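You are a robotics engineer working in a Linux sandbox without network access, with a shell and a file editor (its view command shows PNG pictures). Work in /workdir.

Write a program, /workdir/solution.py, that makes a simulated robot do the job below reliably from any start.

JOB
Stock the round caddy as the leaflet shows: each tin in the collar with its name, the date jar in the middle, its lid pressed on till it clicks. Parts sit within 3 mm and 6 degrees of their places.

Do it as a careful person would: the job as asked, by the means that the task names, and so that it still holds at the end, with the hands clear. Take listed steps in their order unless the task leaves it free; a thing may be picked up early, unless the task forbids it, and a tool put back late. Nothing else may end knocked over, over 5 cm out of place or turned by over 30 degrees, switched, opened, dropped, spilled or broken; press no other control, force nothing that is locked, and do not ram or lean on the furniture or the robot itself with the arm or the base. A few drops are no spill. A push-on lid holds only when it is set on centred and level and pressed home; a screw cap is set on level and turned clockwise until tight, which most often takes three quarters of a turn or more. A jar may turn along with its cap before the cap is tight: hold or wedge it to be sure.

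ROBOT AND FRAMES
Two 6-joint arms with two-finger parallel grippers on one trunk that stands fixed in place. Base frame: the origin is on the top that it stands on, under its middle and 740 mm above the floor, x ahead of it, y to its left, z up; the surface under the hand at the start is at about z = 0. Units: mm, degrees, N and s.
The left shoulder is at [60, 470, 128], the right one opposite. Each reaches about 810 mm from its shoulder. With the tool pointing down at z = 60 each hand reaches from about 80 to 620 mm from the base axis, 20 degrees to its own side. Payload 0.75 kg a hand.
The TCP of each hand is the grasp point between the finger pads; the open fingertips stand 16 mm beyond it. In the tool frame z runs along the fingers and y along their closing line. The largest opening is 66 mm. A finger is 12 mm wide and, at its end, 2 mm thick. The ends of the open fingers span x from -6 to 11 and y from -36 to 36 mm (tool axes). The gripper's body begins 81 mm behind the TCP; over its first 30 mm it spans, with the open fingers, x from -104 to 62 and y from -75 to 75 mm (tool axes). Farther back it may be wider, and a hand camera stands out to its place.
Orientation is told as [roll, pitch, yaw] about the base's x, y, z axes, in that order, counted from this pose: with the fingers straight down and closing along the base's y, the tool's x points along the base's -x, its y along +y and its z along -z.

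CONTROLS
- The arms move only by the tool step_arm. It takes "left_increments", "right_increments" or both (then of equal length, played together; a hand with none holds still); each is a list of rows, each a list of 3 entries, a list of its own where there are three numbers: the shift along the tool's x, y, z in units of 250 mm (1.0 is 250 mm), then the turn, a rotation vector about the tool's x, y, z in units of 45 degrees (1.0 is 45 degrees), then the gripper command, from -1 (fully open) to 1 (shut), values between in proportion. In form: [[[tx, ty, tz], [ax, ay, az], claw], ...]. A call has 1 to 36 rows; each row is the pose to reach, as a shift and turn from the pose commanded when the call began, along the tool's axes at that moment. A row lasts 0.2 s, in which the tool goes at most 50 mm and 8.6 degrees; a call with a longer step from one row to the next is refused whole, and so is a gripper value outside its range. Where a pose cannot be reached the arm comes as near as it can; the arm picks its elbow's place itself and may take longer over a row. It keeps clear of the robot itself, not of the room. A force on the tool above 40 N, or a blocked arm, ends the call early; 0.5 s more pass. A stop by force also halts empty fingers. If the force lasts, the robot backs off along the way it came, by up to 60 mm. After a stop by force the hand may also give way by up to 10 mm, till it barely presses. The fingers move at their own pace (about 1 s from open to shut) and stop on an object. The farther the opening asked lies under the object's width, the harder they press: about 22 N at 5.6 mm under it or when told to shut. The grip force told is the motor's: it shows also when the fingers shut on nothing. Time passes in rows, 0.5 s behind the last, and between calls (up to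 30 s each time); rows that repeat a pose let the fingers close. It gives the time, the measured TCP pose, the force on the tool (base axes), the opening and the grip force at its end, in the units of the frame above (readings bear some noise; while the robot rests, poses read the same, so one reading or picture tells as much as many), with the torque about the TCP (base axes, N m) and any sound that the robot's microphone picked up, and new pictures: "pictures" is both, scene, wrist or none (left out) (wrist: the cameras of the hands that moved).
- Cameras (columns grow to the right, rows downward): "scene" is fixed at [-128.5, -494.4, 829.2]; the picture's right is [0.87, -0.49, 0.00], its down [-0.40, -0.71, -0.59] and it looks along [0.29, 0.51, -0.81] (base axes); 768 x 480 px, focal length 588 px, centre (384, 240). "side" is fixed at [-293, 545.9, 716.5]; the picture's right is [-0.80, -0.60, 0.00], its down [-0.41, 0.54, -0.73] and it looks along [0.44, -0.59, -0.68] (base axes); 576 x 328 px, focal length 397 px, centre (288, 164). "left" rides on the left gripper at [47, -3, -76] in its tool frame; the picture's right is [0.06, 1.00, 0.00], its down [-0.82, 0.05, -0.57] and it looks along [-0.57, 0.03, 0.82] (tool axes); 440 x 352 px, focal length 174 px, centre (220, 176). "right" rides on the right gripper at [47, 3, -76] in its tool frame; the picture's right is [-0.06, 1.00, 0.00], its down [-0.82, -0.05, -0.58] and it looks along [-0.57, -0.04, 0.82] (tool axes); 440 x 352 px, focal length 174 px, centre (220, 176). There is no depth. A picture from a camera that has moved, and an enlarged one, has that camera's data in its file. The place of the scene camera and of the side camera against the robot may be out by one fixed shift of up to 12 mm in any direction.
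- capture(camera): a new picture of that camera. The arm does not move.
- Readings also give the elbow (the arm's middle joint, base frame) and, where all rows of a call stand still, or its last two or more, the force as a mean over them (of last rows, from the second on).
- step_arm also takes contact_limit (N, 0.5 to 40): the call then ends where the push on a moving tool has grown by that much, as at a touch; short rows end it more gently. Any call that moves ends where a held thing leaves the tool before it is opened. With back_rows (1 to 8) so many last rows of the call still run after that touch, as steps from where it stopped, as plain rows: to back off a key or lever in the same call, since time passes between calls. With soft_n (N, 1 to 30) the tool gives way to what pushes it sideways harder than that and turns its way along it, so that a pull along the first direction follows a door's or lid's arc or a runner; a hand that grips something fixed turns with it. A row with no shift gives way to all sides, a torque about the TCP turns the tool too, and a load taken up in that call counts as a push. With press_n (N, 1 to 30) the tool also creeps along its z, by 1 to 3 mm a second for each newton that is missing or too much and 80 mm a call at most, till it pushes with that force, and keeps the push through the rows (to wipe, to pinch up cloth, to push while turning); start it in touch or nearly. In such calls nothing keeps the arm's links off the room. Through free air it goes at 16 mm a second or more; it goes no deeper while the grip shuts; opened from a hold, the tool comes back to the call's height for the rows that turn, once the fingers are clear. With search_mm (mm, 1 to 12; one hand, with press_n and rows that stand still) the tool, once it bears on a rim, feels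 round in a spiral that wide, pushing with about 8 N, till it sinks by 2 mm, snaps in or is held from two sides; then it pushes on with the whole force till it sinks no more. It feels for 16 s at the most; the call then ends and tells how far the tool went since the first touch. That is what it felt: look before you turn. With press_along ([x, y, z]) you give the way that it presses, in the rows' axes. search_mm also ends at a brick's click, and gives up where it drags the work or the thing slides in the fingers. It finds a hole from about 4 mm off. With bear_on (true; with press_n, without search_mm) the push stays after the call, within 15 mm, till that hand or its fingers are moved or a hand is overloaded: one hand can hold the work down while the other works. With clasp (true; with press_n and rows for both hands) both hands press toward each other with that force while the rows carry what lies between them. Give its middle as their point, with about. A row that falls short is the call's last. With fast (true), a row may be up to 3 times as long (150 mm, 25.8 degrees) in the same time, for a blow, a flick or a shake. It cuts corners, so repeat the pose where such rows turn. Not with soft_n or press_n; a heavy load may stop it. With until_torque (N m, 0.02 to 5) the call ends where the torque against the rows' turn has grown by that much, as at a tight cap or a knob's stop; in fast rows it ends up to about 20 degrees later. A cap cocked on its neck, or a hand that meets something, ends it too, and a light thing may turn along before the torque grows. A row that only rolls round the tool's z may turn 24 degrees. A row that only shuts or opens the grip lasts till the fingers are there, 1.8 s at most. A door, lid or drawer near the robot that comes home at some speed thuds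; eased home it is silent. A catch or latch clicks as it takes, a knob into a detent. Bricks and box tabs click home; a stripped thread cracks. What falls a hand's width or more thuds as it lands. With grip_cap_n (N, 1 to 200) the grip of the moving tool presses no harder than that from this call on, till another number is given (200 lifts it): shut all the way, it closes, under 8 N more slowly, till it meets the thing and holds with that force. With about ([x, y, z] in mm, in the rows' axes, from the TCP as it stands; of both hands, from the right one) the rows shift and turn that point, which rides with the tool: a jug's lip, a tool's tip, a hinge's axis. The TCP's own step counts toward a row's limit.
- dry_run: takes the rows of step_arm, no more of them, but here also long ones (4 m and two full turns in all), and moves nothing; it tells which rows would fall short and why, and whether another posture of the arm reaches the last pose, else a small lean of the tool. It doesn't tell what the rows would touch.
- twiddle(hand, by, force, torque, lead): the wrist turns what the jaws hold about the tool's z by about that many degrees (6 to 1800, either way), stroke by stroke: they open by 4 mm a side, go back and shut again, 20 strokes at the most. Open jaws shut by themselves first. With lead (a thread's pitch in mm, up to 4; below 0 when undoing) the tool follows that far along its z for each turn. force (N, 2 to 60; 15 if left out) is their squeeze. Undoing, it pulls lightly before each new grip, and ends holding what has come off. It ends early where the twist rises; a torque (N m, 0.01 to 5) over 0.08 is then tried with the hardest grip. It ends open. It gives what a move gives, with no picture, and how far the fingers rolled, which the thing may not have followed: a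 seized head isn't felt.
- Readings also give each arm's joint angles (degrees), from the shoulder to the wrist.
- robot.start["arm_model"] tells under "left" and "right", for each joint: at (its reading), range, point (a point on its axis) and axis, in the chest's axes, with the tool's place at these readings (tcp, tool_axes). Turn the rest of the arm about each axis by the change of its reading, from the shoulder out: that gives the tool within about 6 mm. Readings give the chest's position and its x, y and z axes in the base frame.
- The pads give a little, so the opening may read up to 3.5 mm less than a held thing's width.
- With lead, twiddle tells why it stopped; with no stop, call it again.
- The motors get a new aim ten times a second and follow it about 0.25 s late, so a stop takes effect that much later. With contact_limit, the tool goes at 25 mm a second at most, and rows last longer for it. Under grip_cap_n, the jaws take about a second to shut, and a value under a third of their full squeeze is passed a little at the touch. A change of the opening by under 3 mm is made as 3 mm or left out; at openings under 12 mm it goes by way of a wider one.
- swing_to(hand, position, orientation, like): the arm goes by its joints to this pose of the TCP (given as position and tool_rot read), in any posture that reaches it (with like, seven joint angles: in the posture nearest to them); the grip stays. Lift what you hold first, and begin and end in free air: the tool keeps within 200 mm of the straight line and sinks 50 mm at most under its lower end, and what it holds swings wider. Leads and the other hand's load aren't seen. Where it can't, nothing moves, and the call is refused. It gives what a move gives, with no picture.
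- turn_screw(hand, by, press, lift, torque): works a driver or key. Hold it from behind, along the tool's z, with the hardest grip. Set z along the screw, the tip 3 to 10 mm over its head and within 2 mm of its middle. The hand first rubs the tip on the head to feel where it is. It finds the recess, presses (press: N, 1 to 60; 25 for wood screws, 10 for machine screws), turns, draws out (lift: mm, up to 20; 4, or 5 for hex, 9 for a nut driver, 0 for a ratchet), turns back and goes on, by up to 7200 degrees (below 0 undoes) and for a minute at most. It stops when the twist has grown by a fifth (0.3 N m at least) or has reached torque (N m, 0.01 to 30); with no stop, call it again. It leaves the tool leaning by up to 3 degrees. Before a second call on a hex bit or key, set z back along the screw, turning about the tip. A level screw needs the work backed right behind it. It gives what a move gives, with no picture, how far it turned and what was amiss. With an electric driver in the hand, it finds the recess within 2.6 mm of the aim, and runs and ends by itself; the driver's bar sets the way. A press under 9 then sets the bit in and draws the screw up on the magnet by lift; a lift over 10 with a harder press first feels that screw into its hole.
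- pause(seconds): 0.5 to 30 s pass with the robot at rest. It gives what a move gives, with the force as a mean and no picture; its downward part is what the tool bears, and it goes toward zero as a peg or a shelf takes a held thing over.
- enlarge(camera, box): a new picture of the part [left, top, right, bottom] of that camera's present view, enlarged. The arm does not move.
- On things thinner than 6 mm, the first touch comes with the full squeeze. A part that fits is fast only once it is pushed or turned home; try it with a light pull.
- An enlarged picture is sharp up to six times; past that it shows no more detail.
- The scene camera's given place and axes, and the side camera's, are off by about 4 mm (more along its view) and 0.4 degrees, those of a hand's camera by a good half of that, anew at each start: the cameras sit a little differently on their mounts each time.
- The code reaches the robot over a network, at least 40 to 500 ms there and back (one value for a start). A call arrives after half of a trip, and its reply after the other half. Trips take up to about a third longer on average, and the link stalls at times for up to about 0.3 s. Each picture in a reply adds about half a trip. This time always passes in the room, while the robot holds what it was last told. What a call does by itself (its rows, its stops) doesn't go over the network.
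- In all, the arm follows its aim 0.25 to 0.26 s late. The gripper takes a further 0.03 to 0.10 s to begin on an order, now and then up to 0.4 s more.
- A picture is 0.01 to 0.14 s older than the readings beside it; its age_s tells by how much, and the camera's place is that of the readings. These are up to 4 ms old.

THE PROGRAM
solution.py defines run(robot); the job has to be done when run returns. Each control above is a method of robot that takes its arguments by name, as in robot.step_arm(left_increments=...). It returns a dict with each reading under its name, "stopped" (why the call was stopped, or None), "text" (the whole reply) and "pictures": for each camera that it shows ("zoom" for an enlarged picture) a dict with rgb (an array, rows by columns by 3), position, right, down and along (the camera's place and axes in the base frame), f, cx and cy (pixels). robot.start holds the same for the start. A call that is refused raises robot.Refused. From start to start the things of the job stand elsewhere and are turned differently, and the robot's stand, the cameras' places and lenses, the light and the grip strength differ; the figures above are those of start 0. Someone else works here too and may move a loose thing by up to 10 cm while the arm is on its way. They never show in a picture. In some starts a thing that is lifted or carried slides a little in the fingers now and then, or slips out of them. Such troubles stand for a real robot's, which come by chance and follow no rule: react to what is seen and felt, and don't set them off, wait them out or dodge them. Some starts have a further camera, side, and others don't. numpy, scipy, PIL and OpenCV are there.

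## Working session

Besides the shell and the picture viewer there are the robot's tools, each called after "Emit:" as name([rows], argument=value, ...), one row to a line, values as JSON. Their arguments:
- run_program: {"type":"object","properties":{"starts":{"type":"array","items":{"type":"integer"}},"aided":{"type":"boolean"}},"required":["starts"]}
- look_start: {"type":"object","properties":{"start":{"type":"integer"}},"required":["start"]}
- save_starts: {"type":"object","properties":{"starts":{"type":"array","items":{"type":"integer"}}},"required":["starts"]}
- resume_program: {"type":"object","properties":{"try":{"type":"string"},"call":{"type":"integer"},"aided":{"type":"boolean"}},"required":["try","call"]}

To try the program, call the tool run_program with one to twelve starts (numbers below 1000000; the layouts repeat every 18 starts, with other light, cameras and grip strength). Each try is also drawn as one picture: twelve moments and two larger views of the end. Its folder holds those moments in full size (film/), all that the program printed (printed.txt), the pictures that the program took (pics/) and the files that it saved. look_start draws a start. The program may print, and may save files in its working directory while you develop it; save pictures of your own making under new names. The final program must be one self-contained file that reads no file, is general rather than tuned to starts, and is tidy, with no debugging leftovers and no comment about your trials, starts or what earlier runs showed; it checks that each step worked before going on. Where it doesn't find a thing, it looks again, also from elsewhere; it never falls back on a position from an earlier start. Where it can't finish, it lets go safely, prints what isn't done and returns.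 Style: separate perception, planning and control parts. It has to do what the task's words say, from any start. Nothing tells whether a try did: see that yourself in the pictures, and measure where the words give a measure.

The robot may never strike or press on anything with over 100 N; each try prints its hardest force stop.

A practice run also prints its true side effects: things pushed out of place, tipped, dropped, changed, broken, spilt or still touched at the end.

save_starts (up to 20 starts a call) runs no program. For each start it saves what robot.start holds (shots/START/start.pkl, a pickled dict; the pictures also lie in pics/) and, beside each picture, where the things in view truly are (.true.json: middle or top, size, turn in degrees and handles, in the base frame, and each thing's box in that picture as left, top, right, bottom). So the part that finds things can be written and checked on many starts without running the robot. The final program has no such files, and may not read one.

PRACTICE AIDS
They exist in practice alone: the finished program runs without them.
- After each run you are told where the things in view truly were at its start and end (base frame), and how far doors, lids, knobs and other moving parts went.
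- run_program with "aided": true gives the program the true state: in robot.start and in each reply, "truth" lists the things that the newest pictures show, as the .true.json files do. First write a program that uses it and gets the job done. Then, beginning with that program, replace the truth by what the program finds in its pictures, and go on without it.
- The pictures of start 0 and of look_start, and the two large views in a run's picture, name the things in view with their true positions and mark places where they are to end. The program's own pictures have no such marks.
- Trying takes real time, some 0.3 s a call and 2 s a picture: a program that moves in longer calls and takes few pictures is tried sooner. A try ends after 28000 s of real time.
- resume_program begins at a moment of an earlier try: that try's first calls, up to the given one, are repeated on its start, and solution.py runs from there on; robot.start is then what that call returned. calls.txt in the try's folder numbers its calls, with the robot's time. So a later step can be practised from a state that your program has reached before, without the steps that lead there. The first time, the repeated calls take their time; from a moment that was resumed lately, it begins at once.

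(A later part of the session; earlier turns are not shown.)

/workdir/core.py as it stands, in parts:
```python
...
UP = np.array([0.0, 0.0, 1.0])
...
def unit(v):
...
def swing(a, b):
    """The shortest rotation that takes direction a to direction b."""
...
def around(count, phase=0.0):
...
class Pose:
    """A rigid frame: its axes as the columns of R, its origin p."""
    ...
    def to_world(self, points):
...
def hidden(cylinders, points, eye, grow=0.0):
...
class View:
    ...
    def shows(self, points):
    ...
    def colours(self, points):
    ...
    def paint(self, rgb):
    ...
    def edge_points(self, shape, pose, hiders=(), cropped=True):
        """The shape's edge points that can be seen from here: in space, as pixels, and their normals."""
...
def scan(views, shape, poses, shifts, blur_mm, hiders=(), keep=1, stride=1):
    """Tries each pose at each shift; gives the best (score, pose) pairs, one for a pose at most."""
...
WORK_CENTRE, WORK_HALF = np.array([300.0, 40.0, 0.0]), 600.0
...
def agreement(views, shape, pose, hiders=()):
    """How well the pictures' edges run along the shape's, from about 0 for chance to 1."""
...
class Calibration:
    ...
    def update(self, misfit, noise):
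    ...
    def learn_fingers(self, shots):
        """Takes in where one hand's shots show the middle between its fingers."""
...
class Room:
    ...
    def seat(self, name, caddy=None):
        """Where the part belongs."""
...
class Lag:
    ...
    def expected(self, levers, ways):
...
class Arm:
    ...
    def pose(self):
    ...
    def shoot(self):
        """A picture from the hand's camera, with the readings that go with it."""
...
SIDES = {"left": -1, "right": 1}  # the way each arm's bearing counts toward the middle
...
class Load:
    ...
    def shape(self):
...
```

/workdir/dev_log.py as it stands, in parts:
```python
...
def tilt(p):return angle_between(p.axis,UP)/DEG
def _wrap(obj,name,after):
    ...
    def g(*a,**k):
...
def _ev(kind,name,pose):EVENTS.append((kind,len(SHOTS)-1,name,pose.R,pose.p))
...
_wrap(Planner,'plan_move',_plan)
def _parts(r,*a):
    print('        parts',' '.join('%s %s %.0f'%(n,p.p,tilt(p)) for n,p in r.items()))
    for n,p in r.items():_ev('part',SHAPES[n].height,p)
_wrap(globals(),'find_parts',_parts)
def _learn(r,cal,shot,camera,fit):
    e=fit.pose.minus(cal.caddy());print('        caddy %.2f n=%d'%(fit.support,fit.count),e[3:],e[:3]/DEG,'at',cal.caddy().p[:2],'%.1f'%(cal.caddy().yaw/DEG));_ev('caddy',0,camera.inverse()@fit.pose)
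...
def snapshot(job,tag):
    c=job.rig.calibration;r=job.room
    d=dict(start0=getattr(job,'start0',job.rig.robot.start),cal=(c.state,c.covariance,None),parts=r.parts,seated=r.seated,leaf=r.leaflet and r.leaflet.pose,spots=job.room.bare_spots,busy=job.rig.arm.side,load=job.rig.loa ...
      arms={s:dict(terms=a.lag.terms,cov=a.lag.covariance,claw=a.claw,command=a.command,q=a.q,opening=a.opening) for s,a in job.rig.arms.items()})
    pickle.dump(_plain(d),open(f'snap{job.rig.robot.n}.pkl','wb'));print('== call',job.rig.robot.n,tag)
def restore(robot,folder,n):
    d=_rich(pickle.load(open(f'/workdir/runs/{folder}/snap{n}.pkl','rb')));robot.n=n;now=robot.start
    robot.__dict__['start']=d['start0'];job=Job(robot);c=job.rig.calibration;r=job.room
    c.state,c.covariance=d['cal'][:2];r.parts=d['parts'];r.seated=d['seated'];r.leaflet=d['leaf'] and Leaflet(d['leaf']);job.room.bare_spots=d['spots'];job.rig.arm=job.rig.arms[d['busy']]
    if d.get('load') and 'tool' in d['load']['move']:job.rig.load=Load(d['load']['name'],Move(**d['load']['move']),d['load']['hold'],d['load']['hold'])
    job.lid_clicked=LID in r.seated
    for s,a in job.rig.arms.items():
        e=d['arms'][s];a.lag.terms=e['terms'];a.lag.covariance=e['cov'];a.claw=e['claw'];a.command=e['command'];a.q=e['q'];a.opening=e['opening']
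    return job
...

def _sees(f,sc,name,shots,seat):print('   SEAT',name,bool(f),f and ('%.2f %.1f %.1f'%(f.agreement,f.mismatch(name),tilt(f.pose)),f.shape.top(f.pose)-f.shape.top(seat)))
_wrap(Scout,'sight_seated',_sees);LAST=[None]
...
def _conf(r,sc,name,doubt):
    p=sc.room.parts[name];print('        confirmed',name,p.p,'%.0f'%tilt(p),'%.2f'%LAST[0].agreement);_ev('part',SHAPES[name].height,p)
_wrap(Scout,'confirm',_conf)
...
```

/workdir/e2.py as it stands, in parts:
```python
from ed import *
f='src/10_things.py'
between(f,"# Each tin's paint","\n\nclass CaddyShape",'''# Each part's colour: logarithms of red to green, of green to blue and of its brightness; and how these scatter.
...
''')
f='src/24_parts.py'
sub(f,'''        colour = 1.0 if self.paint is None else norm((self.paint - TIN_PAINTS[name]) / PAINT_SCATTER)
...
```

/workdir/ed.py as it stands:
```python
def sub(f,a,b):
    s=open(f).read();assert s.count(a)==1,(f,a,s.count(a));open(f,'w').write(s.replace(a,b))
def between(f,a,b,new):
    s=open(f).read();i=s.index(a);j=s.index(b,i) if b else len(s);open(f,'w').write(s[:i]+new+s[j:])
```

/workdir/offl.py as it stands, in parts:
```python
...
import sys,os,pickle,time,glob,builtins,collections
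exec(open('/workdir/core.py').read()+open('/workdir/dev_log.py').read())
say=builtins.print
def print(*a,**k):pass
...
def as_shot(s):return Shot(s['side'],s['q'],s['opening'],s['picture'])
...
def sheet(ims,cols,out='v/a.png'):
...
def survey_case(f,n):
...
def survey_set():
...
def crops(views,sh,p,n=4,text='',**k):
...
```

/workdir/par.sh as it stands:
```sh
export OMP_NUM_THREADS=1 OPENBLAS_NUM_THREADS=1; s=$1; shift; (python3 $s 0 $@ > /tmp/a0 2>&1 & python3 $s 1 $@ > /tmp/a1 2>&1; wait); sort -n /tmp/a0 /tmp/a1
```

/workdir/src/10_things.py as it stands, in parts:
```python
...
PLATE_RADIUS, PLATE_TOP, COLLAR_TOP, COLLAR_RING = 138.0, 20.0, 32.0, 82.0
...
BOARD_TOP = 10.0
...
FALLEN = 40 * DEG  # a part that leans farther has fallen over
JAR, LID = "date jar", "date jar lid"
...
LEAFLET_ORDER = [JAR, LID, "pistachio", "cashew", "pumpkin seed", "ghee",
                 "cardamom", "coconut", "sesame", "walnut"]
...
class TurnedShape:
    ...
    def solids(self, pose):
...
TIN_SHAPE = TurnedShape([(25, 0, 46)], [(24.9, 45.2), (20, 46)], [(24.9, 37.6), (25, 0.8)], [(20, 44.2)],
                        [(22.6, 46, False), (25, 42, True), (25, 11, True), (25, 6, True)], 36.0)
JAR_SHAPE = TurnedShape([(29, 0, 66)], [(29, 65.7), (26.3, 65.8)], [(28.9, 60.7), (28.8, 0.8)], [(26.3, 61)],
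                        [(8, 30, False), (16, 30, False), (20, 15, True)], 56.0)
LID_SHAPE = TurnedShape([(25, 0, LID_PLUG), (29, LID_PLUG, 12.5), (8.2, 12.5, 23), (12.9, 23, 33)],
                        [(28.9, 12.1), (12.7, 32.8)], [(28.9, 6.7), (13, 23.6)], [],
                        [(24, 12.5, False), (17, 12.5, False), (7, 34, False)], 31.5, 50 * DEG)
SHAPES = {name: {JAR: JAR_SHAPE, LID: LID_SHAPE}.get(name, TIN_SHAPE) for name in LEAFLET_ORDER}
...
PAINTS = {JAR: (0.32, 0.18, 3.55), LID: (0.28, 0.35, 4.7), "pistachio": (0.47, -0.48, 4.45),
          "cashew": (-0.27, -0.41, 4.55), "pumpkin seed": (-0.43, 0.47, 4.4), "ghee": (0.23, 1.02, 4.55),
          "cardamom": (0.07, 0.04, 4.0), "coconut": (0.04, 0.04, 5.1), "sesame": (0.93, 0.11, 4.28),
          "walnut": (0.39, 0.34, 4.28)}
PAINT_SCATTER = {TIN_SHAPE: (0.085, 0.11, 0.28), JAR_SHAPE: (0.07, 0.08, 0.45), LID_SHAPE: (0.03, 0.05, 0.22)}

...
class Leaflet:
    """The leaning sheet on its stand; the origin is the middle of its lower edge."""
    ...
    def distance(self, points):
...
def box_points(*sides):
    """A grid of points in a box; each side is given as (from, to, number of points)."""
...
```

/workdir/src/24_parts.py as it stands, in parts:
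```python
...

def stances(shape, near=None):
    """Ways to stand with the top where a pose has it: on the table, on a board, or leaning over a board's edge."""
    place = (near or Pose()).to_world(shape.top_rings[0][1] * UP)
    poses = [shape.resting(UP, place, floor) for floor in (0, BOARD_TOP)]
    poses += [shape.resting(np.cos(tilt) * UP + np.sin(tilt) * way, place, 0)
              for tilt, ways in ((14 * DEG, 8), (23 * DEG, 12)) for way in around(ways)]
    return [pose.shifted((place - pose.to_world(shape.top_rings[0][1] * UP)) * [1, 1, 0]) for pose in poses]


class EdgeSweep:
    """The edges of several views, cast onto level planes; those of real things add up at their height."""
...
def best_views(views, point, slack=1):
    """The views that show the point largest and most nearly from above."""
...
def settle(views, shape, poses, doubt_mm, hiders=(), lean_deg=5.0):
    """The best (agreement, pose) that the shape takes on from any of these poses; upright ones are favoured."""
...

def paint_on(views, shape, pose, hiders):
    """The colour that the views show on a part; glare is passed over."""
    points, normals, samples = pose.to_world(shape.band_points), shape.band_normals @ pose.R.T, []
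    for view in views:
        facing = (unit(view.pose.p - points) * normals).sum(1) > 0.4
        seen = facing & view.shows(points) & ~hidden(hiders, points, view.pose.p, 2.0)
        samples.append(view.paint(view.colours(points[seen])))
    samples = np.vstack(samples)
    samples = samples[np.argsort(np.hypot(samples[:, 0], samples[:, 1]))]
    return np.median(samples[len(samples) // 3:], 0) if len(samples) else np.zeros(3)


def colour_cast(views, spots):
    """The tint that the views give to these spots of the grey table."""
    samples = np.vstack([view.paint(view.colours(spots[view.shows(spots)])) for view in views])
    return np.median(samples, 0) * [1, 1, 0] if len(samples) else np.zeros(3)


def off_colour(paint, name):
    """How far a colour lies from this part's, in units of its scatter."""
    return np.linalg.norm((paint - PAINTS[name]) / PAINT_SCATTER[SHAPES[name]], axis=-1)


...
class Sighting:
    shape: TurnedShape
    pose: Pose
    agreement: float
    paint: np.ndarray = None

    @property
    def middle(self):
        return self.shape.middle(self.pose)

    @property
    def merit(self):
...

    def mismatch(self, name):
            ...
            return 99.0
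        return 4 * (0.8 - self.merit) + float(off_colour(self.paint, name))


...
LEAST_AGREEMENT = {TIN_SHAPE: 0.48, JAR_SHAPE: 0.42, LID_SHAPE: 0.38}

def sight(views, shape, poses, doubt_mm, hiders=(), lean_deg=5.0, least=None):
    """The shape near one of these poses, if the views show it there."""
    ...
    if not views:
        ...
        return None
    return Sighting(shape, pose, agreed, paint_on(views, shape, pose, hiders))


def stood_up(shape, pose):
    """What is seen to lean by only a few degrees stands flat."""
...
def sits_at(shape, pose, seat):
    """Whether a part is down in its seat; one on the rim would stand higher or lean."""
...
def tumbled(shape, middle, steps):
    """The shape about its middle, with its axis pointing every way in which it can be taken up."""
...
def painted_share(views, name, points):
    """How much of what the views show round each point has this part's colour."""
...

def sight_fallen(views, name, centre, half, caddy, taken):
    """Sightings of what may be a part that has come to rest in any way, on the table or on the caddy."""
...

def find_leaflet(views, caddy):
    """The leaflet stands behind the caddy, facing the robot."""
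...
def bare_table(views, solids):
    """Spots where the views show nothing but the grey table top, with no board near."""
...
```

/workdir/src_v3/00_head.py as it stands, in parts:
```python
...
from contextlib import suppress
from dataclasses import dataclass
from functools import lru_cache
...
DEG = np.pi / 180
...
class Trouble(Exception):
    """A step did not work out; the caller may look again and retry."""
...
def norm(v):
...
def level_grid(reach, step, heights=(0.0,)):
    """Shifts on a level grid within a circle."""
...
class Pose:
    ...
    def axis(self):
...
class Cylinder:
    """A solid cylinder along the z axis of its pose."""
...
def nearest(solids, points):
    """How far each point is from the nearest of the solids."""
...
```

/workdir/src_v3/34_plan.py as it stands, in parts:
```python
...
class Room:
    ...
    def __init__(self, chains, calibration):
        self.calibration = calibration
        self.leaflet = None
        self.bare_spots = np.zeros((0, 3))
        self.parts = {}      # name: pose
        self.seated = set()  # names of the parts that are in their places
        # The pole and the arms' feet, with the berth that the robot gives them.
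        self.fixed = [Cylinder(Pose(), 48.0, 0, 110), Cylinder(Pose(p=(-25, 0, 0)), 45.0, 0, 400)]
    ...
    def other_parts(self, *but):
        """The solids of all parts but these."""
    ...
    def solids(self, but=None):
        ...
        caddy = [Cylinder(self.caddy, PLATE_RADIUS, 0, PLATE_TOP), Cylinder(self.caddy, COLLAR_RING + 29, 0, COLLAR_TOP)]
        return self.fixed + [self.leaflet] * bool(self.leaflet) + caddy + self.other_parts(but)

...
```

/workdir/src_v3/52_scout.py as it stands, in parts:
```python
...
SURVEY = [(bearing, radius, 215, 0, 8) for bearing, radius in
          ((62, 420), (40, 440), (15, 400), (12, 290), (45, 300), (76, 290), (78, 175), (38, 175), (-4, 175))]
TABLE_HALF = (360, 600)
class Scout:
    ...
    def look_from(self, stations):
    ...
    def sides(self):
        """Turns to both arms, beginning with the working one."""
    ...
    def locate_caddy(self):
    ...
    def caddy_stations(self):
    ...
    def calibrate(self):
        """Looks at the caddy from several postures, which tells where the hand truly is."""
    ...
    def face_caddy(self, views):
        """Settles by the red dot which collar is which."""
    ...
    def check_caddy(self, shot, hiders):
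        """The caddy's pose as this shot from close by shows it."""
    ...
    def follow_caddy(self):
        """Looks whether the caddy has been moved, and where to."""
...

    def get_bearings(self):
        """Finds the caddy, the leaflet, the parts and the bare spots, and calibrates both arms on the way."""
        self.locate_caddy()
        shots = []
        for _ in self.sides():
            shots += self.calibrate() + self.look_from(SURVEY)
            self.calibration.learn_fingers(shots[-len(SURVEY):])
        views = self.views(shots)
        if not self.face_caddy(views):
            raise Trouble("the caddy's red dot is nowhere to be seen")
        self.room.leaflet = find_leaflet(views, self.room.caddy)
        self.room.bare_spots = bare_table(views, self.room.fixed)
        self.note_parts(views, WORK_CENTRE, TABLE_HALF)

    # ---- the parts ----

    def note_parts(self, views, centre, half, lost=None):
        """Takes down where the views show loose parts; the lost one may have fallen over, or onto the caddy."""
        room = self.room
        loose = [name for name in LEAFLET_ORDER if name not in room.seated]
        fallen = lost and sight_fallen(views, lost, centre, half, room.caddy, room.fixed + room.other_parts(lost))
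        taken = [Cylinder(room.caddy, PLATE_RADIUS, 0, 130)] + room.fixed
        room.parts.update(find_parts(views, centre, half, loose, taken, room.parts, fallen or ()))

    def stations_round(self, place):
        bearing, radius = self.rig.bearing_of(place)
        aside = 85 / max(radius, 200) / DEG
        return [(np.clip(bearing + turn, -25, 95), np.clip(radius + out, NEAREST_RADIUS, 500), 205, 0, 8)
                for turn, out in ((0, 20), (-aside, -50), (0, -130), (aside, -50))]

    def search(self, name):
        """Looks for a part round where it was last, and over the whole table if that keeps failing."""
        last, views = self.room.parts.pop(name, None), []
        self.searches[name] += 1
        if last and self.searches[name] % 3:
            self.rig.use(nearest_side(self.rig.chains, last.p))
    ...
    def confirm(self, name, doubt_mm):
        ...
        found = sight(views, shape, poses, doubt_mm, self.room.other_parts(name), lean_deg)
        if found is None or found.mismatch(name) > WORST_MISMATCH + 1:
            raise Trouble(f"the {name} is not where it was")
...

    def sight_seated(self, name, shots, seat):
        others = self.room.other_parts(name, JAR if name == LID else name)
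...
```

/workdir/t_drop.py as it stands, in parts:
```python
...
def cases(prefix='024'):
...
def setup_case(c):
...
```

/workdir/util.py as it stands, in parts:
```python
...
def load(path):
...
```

View /workdir/v/a.png

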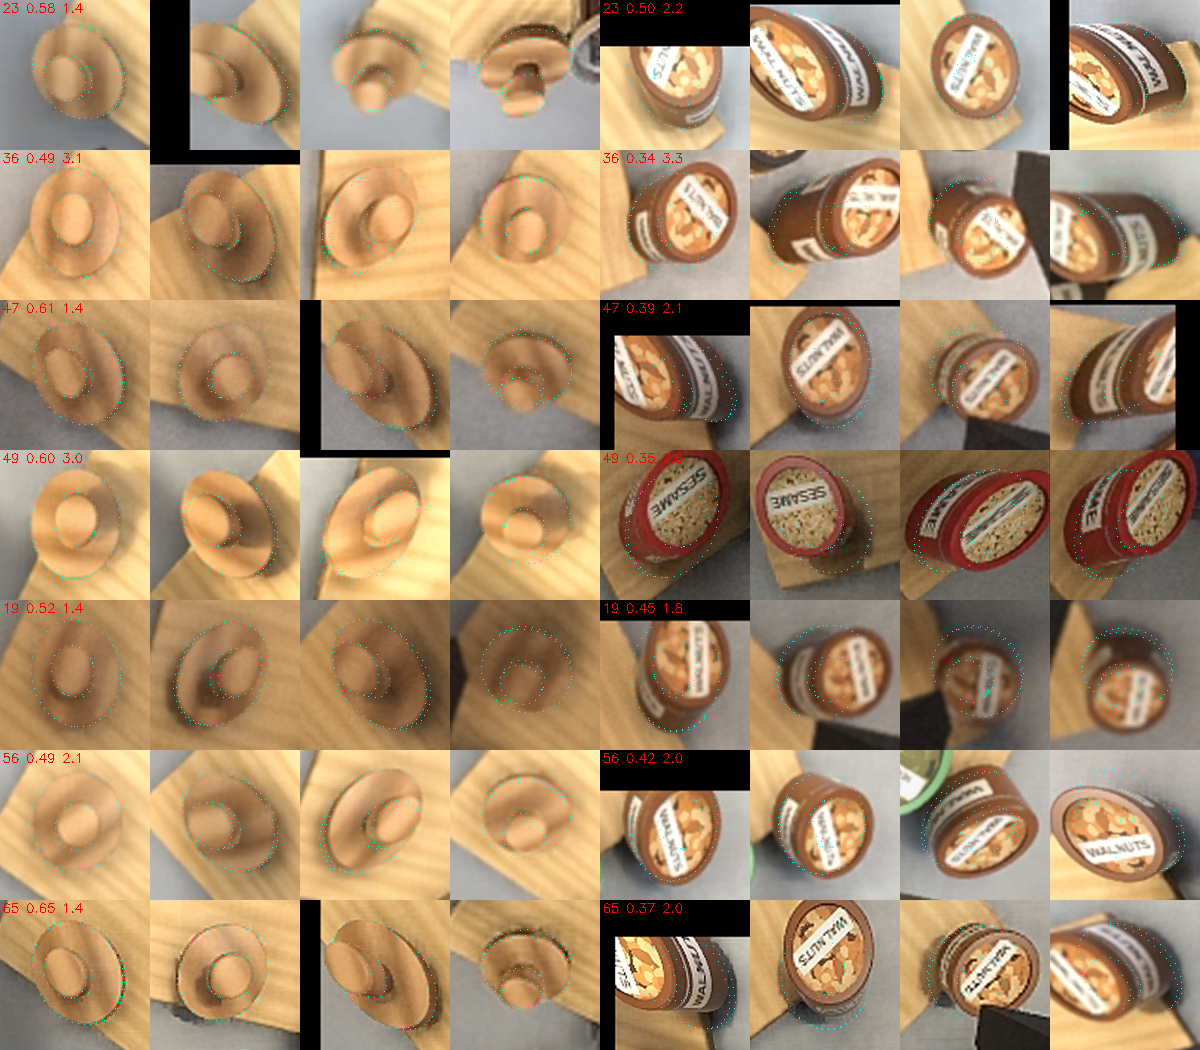

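```bash
cd /workdir; cat > e3.py <<'E'
from ed import *
f='src/24_parts.py'
between(f,'def paint_on(','def colour_cast','''def paints_on(views, shape, pose, hiders=()):
    """The colours that the views show on a part's bands."""
    points, normals, samples = pose.to_world(shape.band_points), shape.band_normals @ pose.R.T, [np.zeros((1, 3))]
    for view in views:
        facing = (unit(view.pose.p - points) * normals).sum(1) > 0.4
        seen = facing & view.shows(points) & ~hidden(hiders, points, view.pose.p, 2.0)
        samples.append(view.paint(view.colours(points[seen])))
    return np.vstack(samples)


''')
sub(f,'paint_on(views, shape, pose, hiders))','paints_on(views, shape, pose, hiders))')
sub(f,'float(off_colour(self.paint, name))','np.percentile(off_colour(self.paints, name), 40)')
sub(f,'    paint: np.ndarray = None','    paints: np.ndarray = None')
E
python3 e3.py; ./build.sh
cat > t_col5.py <<'E'
# paint samples of all parts: survey views, close views, seated
from offl import *
import re
R=collections.defaultdict(list)
for f,n in survey_set():
    job,S,views,T=survey_case(f,n);room=job.room
    for k in LEAFLET_ORDER:
        sh=SHAPES[k];m,t,_=T[k];b=best_views(views,m)
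        if b:a,p=settle(b,sh,stances(sh,Pose(p=m-sh.height/2*UP)),6);R[k,'far'].append((f,paints_on(b,sh,p,[]),a))
    d=pickle.load(open(f'runs/{f}/shots.pkl','rb'));S=d['shots'];k=-1
    for l in open(f'runs/{f}/log.txt'):
        if l.startswith('      shot'):k=int(l.split()[1])
        m=re.match(r'\s+confirmed (.*?) \[(.*?)\] (\d+) (\S+)',l)
        if m:
            e=[e for e in d['events'] if e[0]=='part' and e[1]==k][0];job.rig.calibration.state=S[k]['cal'];v=job.scout.views([as_shot(S[k])])
            R[m[1],'near'].append((f,paints_on(v,SHAPES[m[1]],Pose(e[3],e[4]),[]),float(m[4])))
        m=re.match(r'\s+SEAT (.*?) True',l)
        if m and f>='023':
            job.rig.calibration.state=S[k]['cal'];v=job.scout.views([as_shot(S[k])]);x=sight(v,SHAPES[m[1]],[room.seat(m[1])],5,least=.3)
            if x and not any(g[0]==f for g in R[m[1],'seat']):R[m[1],'seat'].append((f,x.paints,x.agreement))
pickle.dump(dict(R),open('cols5.pkl','wb'))
E
python3 t_col5.py; cat > t_col6.py <<'E'
from offl import *
np.set_printoptions(precision=2)
R=pickle.load(open('cols5.pkl','rb'));q=int(sys.argv[1])
for k in sorted(R):
    n=k[0];own=np.array([np.percentile(off_colour(p,n),q) for f,p,a in R[k]]);mm=own+4*(0.8-np.array([a for f,p,a in R[k]]))
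    oth=[min((np.percentile(off_colour(p,o),q)-w,o) for o in PAINTS if o!=n and SHAPES[o] is SHAPES[n]) for (f,p,a),w in zip(R[k],own)] if SHAPES[n] is TIN_SHAPE else [(0,'')]
    best=np.vstack([p[off_colour(p,n)<=np.percentile(off_colour(p,n),60)] for f,p,a in R[k]])
    say('%-13s %-4s'%k,len(own),'own %.1f %.1f'%(np.median(own),own.max()),'mm %.1f %.1f'%(np.median(mm),mm.max()),'margin %.1f %-9s'%min(oth),np.median(best,0)-PAINTS[n],best.std(0))
E
python3 t_col6.py 40
```

```text
cardamom      far  39 own 1.0 1.6 mm 1.4 2.4 margin 1.2 coconut   [-0.01 -0.01  0.06] [0.04 0.05 0.19]
cardamom      near 49 own 0.8 2.3 mm 1.4 3.1 margin 0.8 coconut   [-0.03 -0.04 -0.04] [0.03 0.04 0.17]
cardamom      seat 14 own 0.9 1.4 mm 1.5 1.9 margin 3.0 coconut   [-0.01 -0.04 -0.12] [0.02 0.03 0.17]
cashew        far  39 own 1.3 2.2 mm 1.2 2.1 margin 1.6 coconut   [ 0.04  0.02 -0.01] [0.06 0.05 0.22]
cashew        near 46 own 1.1 1.4 mm 1.3 1.6 margin 3.7 cardamom  [-0.05 -0.02 -0.05] [0.04 0.03 0.16]
cashew        seat 14 own 1.3 1.8 mm 1.6 2.1 margin 3.9 coconut   [-0.07 -0.03 -0.04] [0.06 0.03 0.19]
coconut       far  39 own 0.8 1.3 mm 1.6 1.9 margin 2.3 cardamom  [-0.   -0.    0.03] [0.03 0.03 0.18]
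coconut       near 44 own 0.7 1.3 mm 1.2 1.7 margin 2.2 cardamom  [-0.01 -0.01  0.01] [0.02 0.03 0.16]
coconut       seat 15 own 0.6 1.4 mm 1.1 2.4 margin 2.7 cardamom  [-0.02 -0.02 -0.01] [0.02 0.02 0.11]
date jar      far  39 own 2.2 2.8 mm 2.8 4.1 margin 0.0           [-0.04 -0.03  0.22] [0.08 0.09 0.42]
date jar      near 46 own 2.1 3.3 mm 2.7 4.1 margin 0.0           [-0.01 -0.01  0.01] [0.08 0.1  0.47]
date jar      seat 22 own 2.1 2.9 mm 2.6 3.6 margin 0.0           [ 0.01 -0.03  0.05] [0.08 0.08 0.48]
date jar lid  far  39 own 1.3 2.4 mm 2.1 3.5 margin 0.0           [-0.02  0.    0.04] [0.02 0.03 0.15]
date jar lid  near 48 own 1.1 2.3 mm 2.1 3.7 margin 0.0           [-0.01 -0.   -0.02] [0.02 0.03 0.15]
date jar lid  seat 22 own 1.1 1.9 mm 2.2 3.4 margin 0.0           [-0.01 -0.   -0.02] [0.02 0.03 0.14]
ghee          far  39 own 1.9 2.7 mm 2.1 3.2 margin 2.2 walnut    [ 0.   -0.03  0.03] [0.06 0.13 0.26]
ghee          near 44 own 1.0 2.6 mm 1.6 3.0 margin 1.7 walnut    [-0.    0.02 -0.03] [0.03 0.1  0.19]
ghee          seat 14 own 1.0 1.6 mm 1.5 2.1 margin 3.3 walnut    [ 0.01  0.03 -0.01] [0.02 0.09 0.14]
pistachio     far  39 own 1.3 1.9 mm 1.2 2.1 margin 3.1 coconut   [-0.01  0.04  0.03] [0.05 0.07 0.22]
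pistachio     near 46 own 0.9 1.3 mm 1.1 1.5 margin 4.8 cardamom  [-0.01 -0.04  0.01] [0.03 0.04 0.15]
pistachio     seat 14 own 0.9 1.3 mm 1.2 1.5 margin 5.3 cardamom  [-0.01 -0.05 -0.01] [0.03 0.03 0.15]
pumpkin seed  far  39 own 1.2 1.9 mm 1.0 2.0 margin 2.8 coconut   [ 0.02 -0.02  0.07] [0.07 0.05 0.19]
pumpkin seed  near 52 own 1.0 1.6 mm 1.2 1.9 margin 5.0 cardamom  [-0.03 -0.   -0.  ] [0.04 0.05 0.18]
pumpkin seed  seat 14 own 1.1 1.6 mm 1.5 2.0 margin 6.2 coconut   [-0.05  0.   -0.01] [0.05 0.04 0.18]
sesame        far  39 own 1.4 2.6 mm 1.4 2.5 margin 1.4 walnut    [-0.01  0.02 -0.03] [0.08 0.06 0.19]
sesame        near 45 own 1.0 1.3 mm 1.2 1.6 margin 4.9 walnut    [ 0.04 -0.03  0.07] [0.05 0.03 0.13]
sesame        seat 14 own 1.1 1.3 mm 1.3 1.6 margin 4.9 walnut    [ 0.03 -0.05  0.05] [0.05 0.02 0.16]
walnut        far  39 own 1.4 2.0 mm 1.7 2.4 margin 0.5 coconut   [-0.02 -0.03  0.09] [0.04 0.08 0.23]
walnut        near 45 own 1.1 2.3 mm 1.7 2.8 margin 0.4 cardamom  [ 0.02  0.01 -0.12] [0.05 0.07 0.19]
walnut        seat 14 own 1.1 1.4 mm 1.8 2.4 margin 2.7 cardamom  [ 0.03  0.02 -0.14] [0.03 0.05 0.19]
```

```bash
cd /workdir; cat > e4.py <<'E'
from ed import *
f='src/10_things.py'
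sub(f,"JAR_SHAPE: (0.07, 0.08, 0.45), LID_SHAPE: (0.03, 0.05, 0.22)}","JAR_SHAPE: (0.12, 0.13, 0.65), LID_SHAPE: (0.035, 0.055, 0.26)}")
f='src/24_parts.py'
between(f,'def paints_on(','def colour_cast','''def paints_on(views, shape, pose, hiders=()):
    """The colours that the views show on a part's bands."""
    points, normals, samples = pose.to_world(shape.band_points), shape.band_normals @ pose.R.T, [np.zeros((1, 3))]
    for view in views:
        facing = (unit(view.pose.p - points) * normals).sum(1) > 0.4
        seen = facing & view.shows(points) & ~hidden(hiders, points, view.pose.p, 2.0)
        samples.append(view.paint(view.colours(points[seen])))
    return np.vstack(samples)


''')
between(f,'def off_colour','def sight(','''def off_colour(paints, name):
    """How far colours lie from this part's, in units of their scatter."""
    return np.linalg.norm((paints - PAINTS[name]) / PAINT_SCATTER[SHAPES[name]], axis=-1)


def colour_mismatch(paints, name):
    """The same for all that was seen of a part, with room for glare and labels."""
    return float(np.percentile(off_colour(paints, name), 35))


@dataclass
class Sighting:
    shape: TurnedShape
    pose: Pose
    agreement: float
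    paints: np.ndarray = None
    expected: bool = False

    @property
    def middle(self):
        return self.shape.middle(self.pose)

    @property
    def merit(self):
        return self.agreement + 0.1 * self.expected - 0.04 * (self.pose.lean > FALLEN) - 0.06 * (self.pose.axis[2] < -0.5)

    def mismatch(self, name):
        if SHAPES[name] is not self.shape:
            return np.inf
        return 4 * (0.8 - self.merit) + colour_mismatch(self.paints, name)


''')
sub(f,'''def stances(shape, near=None):''','''LEAST_AGREEMENT = {TIN_SHAPE: 0.48, JAR_SHAPE: 0.38, LID_SHAPE: 0.38}
# A sighting's mismatch with a name: below the first it is beyond doubt, above the last it is something else.
SURE_MISMATCH, FALLEN_MISMATCH, WORST_MISMATCH = 2.2, 2.8, 4.0


def stances(shape, near=None):''')
between(f,'def sight_fallen','def find_leaflet','''def sight_standing(views, centre, half, names, taken, expected):
    """Sightings of what may be the named parts, standing in a region and away from the taken solids."""
    def promise(score, pose):
        paints = paints_on(best_views(views, shape.middle(pose)), shape, pose)
        return score - 0.05 * min(colour_mismatch(paints, name) for name in names if SHAPES[name] is shape)

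    sweep, sightings = EdgeSweep(views, centre, half), []
    for name, pose in expected.items():
        inside = (np.abs(pose.p - centre)[:2] < half).all()
        found = inside and sight(views, SHAPES[name], [pose] + stances(SHAPES[name], pose), 6)
        if found:
            sightings.append(replace(found, expected=True))
    for shape, count in ((TIN_SHAPE, 12), (JAR_SHAPE, 4), (LID_SHAPE, 4)):
        if any(SHAPES[name] is shape for name in names):
            sure = [solid for found in sightings if found.merit > 0.62 for solid in found.shape.solids(found.pose)]
            seeds = [(score, pose) for score, pose in sweep.seeds(shape, 120)
                     if score > 0.28 and nearest(taken + sure, shape.middle(pose)) > 14]
            seeds.sort(key=lambda seed: -promise(*seed))
            sightings += filter(None, (sight(views, shape, stances(shape, pose), 8) for _, pose in seeds[:count]))
    return sightings


def fallen_seeds(views, name, place, caddy, taken):
    """Rough (score, pose) pairs for a part that lies in any way near a place, on the table or on the caddy."""
    shape, cells = SHAPES[name], box_points((-48, 48, 25), (-48, 48, 25), (0, 70, 8))
    middle = np.r_[place, 0.5 * shape.height]
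    views = best_views(views, middle, slack=5)
    if not views:
        return []
    on_caddy = np.linalg.norm((middle + cells - caddy.p)[:, :2], axis=1) < PLATE_RADIUS
    likely = np.where(on_caddy, np.isin(cells[:, 2], (20, 30, 40, 70)), cells[:, 2] <= BOARD_TOP)
    likely &= (nearest(taken, middle + cells) > 0.35 * shape.height) & (painted_share(views, name, middle + cells) > 0.1)
    return scan(views, shape, tumbled(shape, middle, 8), cells[likely], 3.0, keep=30, stride=2) if likely.any() else []


def sight_fallen(views, name, centre, half, caddy, taken):
    """Sightings of a part that has come to rest in any way in a region."""
    tiles = itertools.product(*(np.arange(50 - h, h, 100) for h in half))
    seeds = [seed for tile in tiles for seed in fallen_seeds(views, name, centre[:2] + tile, caddy, taken)]
    shape, sightings, places = SHAPES[name], [], []
    for _, pose in sorted(seeds, key=lambda seed: -seed[0]):
        place = shape.middle(pose)
        near = best_views(views, place)
        if near and len(places) < 8 and all(norm(place - other) > 22 for other in places):
            places.append(place)
            hiders = [solid for solid in taken if isinstance(solid, Cylinder) and solid.distance(place) < 50]
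            starts = scan(near, shape, tumbled(shape, place, 16), level_grid(12, 2.4, np.arange(-6, 7, 3)), 1.8,
                          hiders, keep=8, stride=2)
            sightings += [sight(views, shape, [start], 2, hiders) for _, start in starts]
    return [found for found in sightings if found and found.mismatch(name) < FALLEN_MISMATCH]


def name_parts(sightings, names, expected):
    """Gives each name the sighting that suits it, if any; a part is likeliest where it is expected."""
    apart = []
    for found in sorted(sightings, key=lambda found: -found.merit):
        if all(norm(found.middle - other.middle) > 40 for other in apart):
            apart.append(found)
    costs = np.full((len(apart), len(names)), WORST_MISMATCH)
    for (row, found), (col, name) in itertools.product(enumerate(apart), enumerate(names)):
        away = norm(found.pose.p - expected[name].p) if name in expected else 50
        costs[row, col] = min(found.mismatch(name) - 1.0 * (away < 15) + 1.0 * (away > 130), WORST_MISMATCH)
    return {names[col]: apart[row] for row, col in zip(*linear_sum_assignment(costs)) if costs[row, col] < WORST_MISMATCH}


''')
sub('src/00_head.py','from dataclasses import dataclass','from dataclasses import dataclass, replace')
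f='src/34_plan.py'
sub(f,'''        return self.fixed + [self.leaflet] * bool(self.leaflet) + caddy + self.other_parts(but)''','''        return self.fixed + caddy + self.other_parts(but)''')
sub(f,'''        self.leaflet = None
''','')
sub(f,'''        # The pole and the arms' feet, with the berth that the robot gives them.''','''        # The pole and the arms' feet, with the berth that the robot gives them; the leaflet joins them once found.''')
f='src/52_scout.py'
between(f,'    def get_bearings','    def stations_round','''    def get_bearings(self):
        """Finds the caddy, the leaflet, the parts and the bare spots, and calibrates both arms on the way."""
        self.locate_caddy()
        room, shots = self.room, []
        for _ in self.sides():
            shots += self.calibrate() + self.look_from(SURVEY)
            self.calibration.learn_fingers(shots[-len(SURVEY):])
        views = self.views(shots)
        if not self.face_caddy(views):
            raise Trouble("the caddy's red dot is nowhere to be seen")
        room.fixed += filter(None, [find_leaflet(views, room.caddy)])
        room.bare_spots = bare_table(views, room.fixed)
        for side in SIDES:
            own = [view for view, shot in zip(views, shots) if shot.side == side]
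            self.calibration.casts[side] = colour_cast(own, room.bare_spots)
        self.note_parts(self.views(shots), WORK_CENTRE, TABLE_HALF)

    # ---- the parts ----

    def note_parts(self, views, centre, half, lost=None):
        """Takes down where the views show loose parts; the lost one may have fallen over, or onto the caddy."""
        room = self.room
        loose = [name for name in LEAFLET_ORDER if name not in room.seated]
        caddy = Cylinder(room.caddy, PLATE_RADIUS, 0, 130)
        sightings = sight_standing(views, centre, half, loose, room.fixed + [caddy], room.parts)
        if lost:
            sightings += filter(None, [self.sight_seated(lost, views, room.seat(lost), LEAST_AGREEMENT[SHAPES[lost]])])
        found = name_parts(sightings, loose, room.parts)
        if lost and not (lost in found and found[lost].mismatch(lost) < SURE_MISMATCH):
            others = [solid for name in found if name != lost for solid in SHAPES[name].solids(found[name].pose)]
            sightings += sight_fallen(views, lost, centre, half, room.caddy, room.fixed + room.other_parts() + others)
            found = name_parts(sightings, loose, room.parts)
        room.parts.update({name: stood_up(part.shape, part.pose) for name, part in found.items()})

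''')
between(f,'    def sight_seated',None,'''    def sight_seated(self, name, views, seat, least=0.33):
        found = sight(views, SHAPES[name], [seat], 5, self.room.other_parts(name, JAR if name == LID else name), least=least)
        return found if found and found.mismatch(name) < WORST_MISMATCH + 0.5 else None

    def check_seated(self, name):
        """Sees to it that a part that has just been let go sits in its seat."""
        shape, shot = SHAPES[name], self.rig.arm.shoot()
        seat = self.room.seat(name, self.check_caddy(shot, shape.solids(self.room.seat(name))))
        found = self.sight_seated(name, self.views([shot]), seat)
        if not (found and sits_at(shape, found.pose, seat)):
            raise Trouble(f"the {name} is not seen in its place")

    def inspect(self):
        """Looks the stocked caddy over, closely where need be, and searches for what is missing from its seat."""
        room = self.room
        self.follow_caddy()
        views = self.views(self.look_from(self.caddy_stations()))
        for name in [name for name in LEAFLET_ORDER if name != JAR and name in room.seated]:
            if not self.sight_seated(name, views, room.seat(name)):
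                views += self.views(self.look_from(self.stations_round(room.seat(name).p)))
            if not self.sight_seated(name, views, room.seat(name)):
                room.seated.remove(name)
                room.parts[name] = room.seat(name)
                self.search(name)
''')
sub(f,'found.mismatch(name) > WORST_MISMATCH + 1:','found.mismatch(name) > WORST_MISMATCH:')
f='dev_log.py'
sub(f,"leaf=r.leaflet and r.leaflet.pose,","leaf=next((x.pose for x in r.fixed if isinstance(x,Leaflet)),None),casts=c.casts,")
sub(f,"r.leaflet=d['leaf'] and Leaflet(d['leaf']);","r.fixed+=[Leaflet(d['leaf'])] if d['leaf'] else [];c.casts=d.get('casts',c.casts);")
between(f,"def _parts(r,*a):","def _learn",'''def _parts(r,*a):
    print('        parts',' '.join('%s %s %.0f (%.2f %.1f)'%(n,p.pose.p,tilt(p.pose),p.agreement,p.mismatch(n)) for n,p in r.items()))
    for n,p in r.items():_ev('part',SHAPES[n].height,p.pose)
_wrap(globals(),'name_parts',_parts)
''')
sub(f,"def _sees(f,sc,name,shots,seat):","def _sees(f,sc,name,shots,seat,least=0):")
sub(f,"'%.2f'%LAST[0].agreement)","'%.2f %.1f'%(LAST[0].agreement,LAST[0].mismatch(name)))")
E
python3 e4.py; ./build.sh
cat > t_survey.py <<'E'
from offl import *
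_np=name_parts;LASTF=[None]
def name_parts(s,n,e):r=_np(s,n,e);LASTF[0]=r,s;return r
for f,n in survey_set()[int(sys.argv[1])::2]:
    if sys.argv[2:] and f[9:] not in sys.argv[2:]:continue
    job,S,views,T=survey_case(f,n);job.room.parts={};t0=time.process_time()
    job.scout.note_parts(views,WORK_CENTRE,TABLE_HALF);t=time.process_time()-t0;o=[];F,al=LASTF[0]
    for n in LEAFLET_ORDER:
        if n not in job.room.parts:o.append(n+':MISSING');continue
        P=job.room.parts[n];e=SHAPES[n].middle(P)-T[n][0];de=P.lean/DEG-T[n][1]
        if norm(e)>8 or abs(de)>4:o.append('%s: e=%s dtilt %.0f (true %d)'%(n,e.round(),de,T[n][1]))
    false=[(x.mismatch(n),n[-3:],x.agreement) for x in al for n in LEAFLET_ORDER if all(norm(x.middle-y.middle)>40 for y in F.values())]
    say(f[9:],'%.0fs'%t,'worst %.1f %s'%max((x.mismatch(n),n[-3:]) for n,x in F.items()),'false %.1f %s %.2f'%min(false) if false else '','; '.join(o),flush=True)
E
time bash par.sh t_survey.py
```

```text
                                                                                     ^^^^
                                                                                     ^^^^
    job.scout.note_parts(views,WORK_CENTRE,TABLE_HALF);t=time.process_time()-t0;o=[];F,al=LASTF[0]
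    job.scout.note_parts(views,WORK_CENTRE,TABLE_HALF);t=time.process_time()-t0;o=[];F,al=LASTF[0]
  File "/workdir/t_survey.py", line 7, in <module>
  File "/workdir/t_survey.py", line 7, in <module>
Traceback (most recent call last):
Traceback (most recent call last):
TypeError: cannot unpack non-iterable NoneType object
TypeError: cannot unpack non-iterable NoneType object
real	0m6.695s
user	0m12.703s
sys	0m0.395s
```

```bash
cd /workdir; sed -i 's/^for f,n in survey_set()\[int/import offl;offl.name_parts=name_parts\n&/' t_survey.py; time bash par.sh t_survey.py
```

```text
18 7s worst 3.0 lid  
19 6s worst 2.2 jar  
20 6s worst 2.8 hee  
21 6s worst 2.5 hee  
22 6s worst 1.7 hee  
23 6s worst 2.3 hee  
24 7s worst 2.7 jar  
25 6s worst 1.9 nut  
26 7s worst 2.1 hee  
27 6s worst 2.0 jar  
29 6s worst 2.1 jar  
31 7s worst 2.0 jar  
34 6s worst 1.9 nut  
36 7s worst 3.0 lid  
37 6s worst 2.3 jar  
38 7s worst 2.6 lid  cardamom: e=[-8.  1. -1.] dtilt 0 (true 0)
39 7s worst 2.0 hee  
40 7s worst 1.9 lid  
41 7s worst 2.1 hee  
42 7s worst 2.7 jar  
43 6s worst 2.0 lid  
44 6s worst 2.4 hee  
45 6s worst 2.0 hee  
46 6s worst 2.8 hee  
47 6s worst 2.2 jar  
48 7s worst 2.7 lid  cardamom: e=[-4.  2.  3.] dtilt 10 (true 0)
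49 7s worst 2.7 lid  cardamom: e=[-3. -0.  9.] dtilt 0 (true 0)
52 6s worst 2.0 hee  
54 6s worst 2.2 ame  
56 6s worst 2.4 lid  
57 6s worst 2.1 hee  
58 6s worst 2.4 lid  
59 7s worst 2.1 hee  cardamom: e=[-5.  1.  1.] dtilt -4 (true 19)
60 6s worst 2.5 jar  
61 6s worst 1.7 lid  
62 6s worst 1.9 hew  
63 6s worst 2.5 lid  
64 6s worst 1.8 jar  
65 6s worst 2.2 hee  
real	2m8.518s
user	4m9.064s
sys	0m1.573s
```

```bash
cd /workdir; cat > t_drop2.py <<'E'
from t_drop import *
import offl
_np=name_parts;LASTF=[]
def name_parts(s,n,e):r=_np(s,n,e);LASTF.append((r,list(s)));return r
offl.name_parts=name_parts
want=[int(a) for a in sys.argv[2:]];out={}
for i,c in enumerate(cases()):
    if (want and i not in want) or (want.index(i) if want else i)%2!=int(sys.argv[1]):continue
    job,views=setup_case(c);room=job.room;name=c['name'];room.parts.pop(name,None);before=dict(room.parts);LASTF.clear()
    t=time.time();job.scout.note_parts(views,c['last'],(200,200),name);t=time.time()-t
    good=lambda x:norm(x.middle-c['true'])<10 and abs(x.pose.lean/DEG-c['tilt'])<12
    d=lambda x:'%.2f mm%.1f e%.0f l%.0f'%(x.agreement,x.mismatch(name),norm(x.middle-c['true']),x.pose.lean/DEG) if x else '-'
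    F,al=LASTF[-1];x=F.get(name);g=max((y for y in al if good(y)),key=lambda y:y.merit,default=None);bv=best_views(views,c['true'])
    res='OK ' if x and good(x) else 'BAD' if x else 'no '
    say('%2d'%i,'%-4s'%name[:4],'C' if norm((c['true']-room.caddy.p)[:2])<138 else ' ','%3d'%c['tilt'],'v%d'%len(bv),res,len(LASTF),d(x),'| '+d(g) if res!='OK ' else '','%.0fs'%t,flush=True)
    if x:pickle.dump((x.pose.R,x.pose.p),open(f'/tmp/case{i}.pkl','wb'))
E
time bash par.sh t_drop2.py
```

```text
 0 pist    90 v4 OK  2 0.63 mm2.1 e1 l90  12s
 1 cash    90 v4 OK  2 0.65 mm1.7 e1 l91  7s
 2 pump    90 v3 BAD 2 0.64 mm2.1 e3 l105 | 0.57 mm2.0 e2 l91 11s
 3 ghee     0 v4 OK  2 0.78 mm2.6 e2 l0  4s
 4 card     0 v3 OK  1 0.75 mm1.7 e3 l1  1s
 5 coco    90 v0 no  2 - | - 20s
 6 pist     0 v4 OK  1 0.84 mm1.0 e1 l1  1s
 7 cash     0 v3 OK  1 0.80 mm1.5 e1 l2  1s
 8 pump    90 v0 no  2 - | - 1s
 9 ghee    15 v2 OK  1 0.71 mm1.5 e1 l15  0s
10 card     0 v3 OK  1 0.75 mm1.6 e1 l1  0s
11 coco     0 v4 OK  1 0.76 mm0.7 e3 l0  1s
12 sesa    90 v3 OK  2 0.56 mm2.6 e2 l90  5s
13 waln C   0 v2 BAD 2 0.63 mm1.6 e7 l16 | 0.62 mm1.9 e6 l10 16s
14 pist     0 v4 OK  1 0.84 mm1.0 e1 l1  1s
15 cash     0 v3 OK  1 0.83 mm0.8 e2 l1  0s
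16 pump C   0 v3 OK  1 0.81 mm1.0 e2 l2  0s
17 ghee C  19 v3 no  2 - | - 5s
18 card   180 v2 BAD 2 0.70 mm1.5 e5 l168 | 0.69 mm1.4 e5 l168 19s
19 coco     0 v4 OK  1 0.68 mm1.9 e2 l1  0s
20 sesa     0 v3 OK  1 0.84 mm0.8 e2 l1  1s
21 pist C   0 v2 OK  2 0.75 mm1.4 e4 l6  3s
22 cash    90 v3 OK  2 0.60 mm2.1 e2 l86  9s
23 pump   104 v3 BAD 2 0.59 mm1.7 e8 l119 | - 8s
24 ghee C  28 v3 OK  2 0.69 mm1.8 e2 l27  10s
25 card    90 v3 no  2 - | - 15s
26 coco C  36 v3 OK  2 0.60 mm1.3 e2 l37  20s
27 sesa    90 v3 OK  2 0.62 mm2.1 e2 l88  3s
28 waln    90 v0 BAD 2 0.65 mm2.0 e1443 l35 | - 16s
29 pist    90 v1 OK  2 0.60 mm1.7 e4 l89  2s
30 cash    15 v4 OK  1 0.84 mm0.4 e0 l14  1s
31 pump     0 v3 OK  1 0.78 mm1.1 e2 l2  0s
32 ghee   166 v1 BAD 2 0.50 mm3.7 e6 l0 | - 3s
33 card     0 v2 OK  1 0.73 mm1.6 e3 l3  0s
34 coco     0 v3 OK  1 0.66 mm1.5 e2 l0  1s
35 sesa C  73 v2 OK  2 0.63 mm1.9 e3 l73  8s
36 waln C   0 v2 OK  2 0.61 mm1.5 e2 l1  16s
37 pist    90 v2 no  2 - | - 2s
38 cash    90 v3 OK  2 0.67 mm1.6 e2 l90  8s
39 card     0 v4 OK  1 0.73 mm1.3 e3 l4  0s
40 waln C  67 v2 BAD 2 0.57 mm1.9 e111 l103 | - 13s
41 pist C  69 v2 OK  2 0.73 mm1.3 e1 l69  6s
42 cash     0 v4 OK  1 0.83 mm0.7 e3 l1  1s
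43 pump    90 v3 OK  2 0.60 mm1.8 e2 l87  8s
44 ghee C  61 v3 OK  2 0.51 mm2.5 e2 l65  10s
45 card     0 v2 OK  1 0.61 mm2.1 e2 l1  1s
46 pist    90 v1 no  2 - | - 2s
47 cash     0 v4 OK  1 0.81 mm0.7 e1 l1  1s
48 pump    90 v4 OK  2 0.66 mm1.5 e1 l87  3s
49 ghee    74 v4 OK  2 0.64 mm2.2 e1 l77  7s
50 card   166 v3 BAD 1 0.50 mm1.9 e4 l2 | - 0s
51 coco C  69 v3 OK  2 0.62 mm1.7 e1 l67  21s
52 sesa    90 v3 OK  2 0.69 mm1.5 e2 l88  4s
real	2m44.751s
user	5m1.119s
sys	0m1.254s
```

```bash
cd /workdir; cat > t_drop4.py <<'E'
from t_drop import *
want=sys.argv[1:];ims=[]
for i,c in enumerate(cases()):
    for w in want:
        if int(w.rstrip('t'))!=i:continue
        job,views=setup_case(c);m=c['true'];sh=TIN_SHAPE;name=c['name']
        if w[-1]=='t':
            vs=best_views(views,m);poses=[Pose(swing(UP,a),m-23*a) for a in [np.cos(c['tilt']*DEG)*UP+np.sin(c['tilt']*DEG)*w for w in around(48)]]
            starts=scan(vs,sh,poses,level_grid(6,1.5,(-3,0,3)),1.5,keep=6);p=max((sight(views,sh,[p],2,least=.1) for _,p in starts),key=lambda x:x.agreement).pose
        else:p=Pose(*pickle.load(open(f'/tmp/case{i}.pkl','rb')))
        hid=job.room.other_parts(name);vs=best_views(views,sh.middle(p));x=Sighting(sh,p,agreement(vs,sh,p,hid),paints_on(vs,sh,p,hid))
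        ims+=crops(views,sh,p,text='%s %.2f %.1f'%(w,x.agreement,x.mismatch(name)));say(w,name,sh.middle(p)-job.room.caddy.p,round(p.lean/DEG),len(x.paints),[len(v.edge_points(sh,p,hid)[0]) for v in vs],painted_share(vs,name,sh.middle(p)[None])*100)
sheet(ims,8)
E
python3 t_drop4.py 17t 25t 28 37t 40 40t 46t 50 32 2 23 13
```

```text
2 pumpkin seed [ 114.6 -153.8   26.2] 105 53 [97, 97, 99] [60.9]
13 walnut [-82.4   3.3  52.7] 16 49 [87, 114] [35.9]
17t ghee [-91.1 -79.4  48.8] 18 75 [119, 112, 67] [7.8]
23 pumpkin seed [161.7  53.4  22.8] 119 58 [69, 92, 91] [52.5]
25t cardamom [  -9.3 -160.5   24.9] 94 76 [99, 119, 120] [63.9]
28 walnut [-30.7 -78.7  32.3] 35 70 [82, 107, 93] [72.]
32 ghee [-40.1 169.1  32.1] 0 25 [87] [23.1]
37t pistachio [-257.6   67.6   27.2] 92 33 [86, 99] [33.4]
40 walnut [ 14.3 -44.1  45.8] 103 6 [29, 38] [38.8]
40t walnut [-73.9  23.5  51.2] 69 49 [119, 99] [45.5]
46t pistachio [363.3 388.9  22.4] 90 22 [73] [44.2]
50 cardamom [ -59.7 -160.4   25.8] 2 72 [99, 67, 121] [75.2]
```

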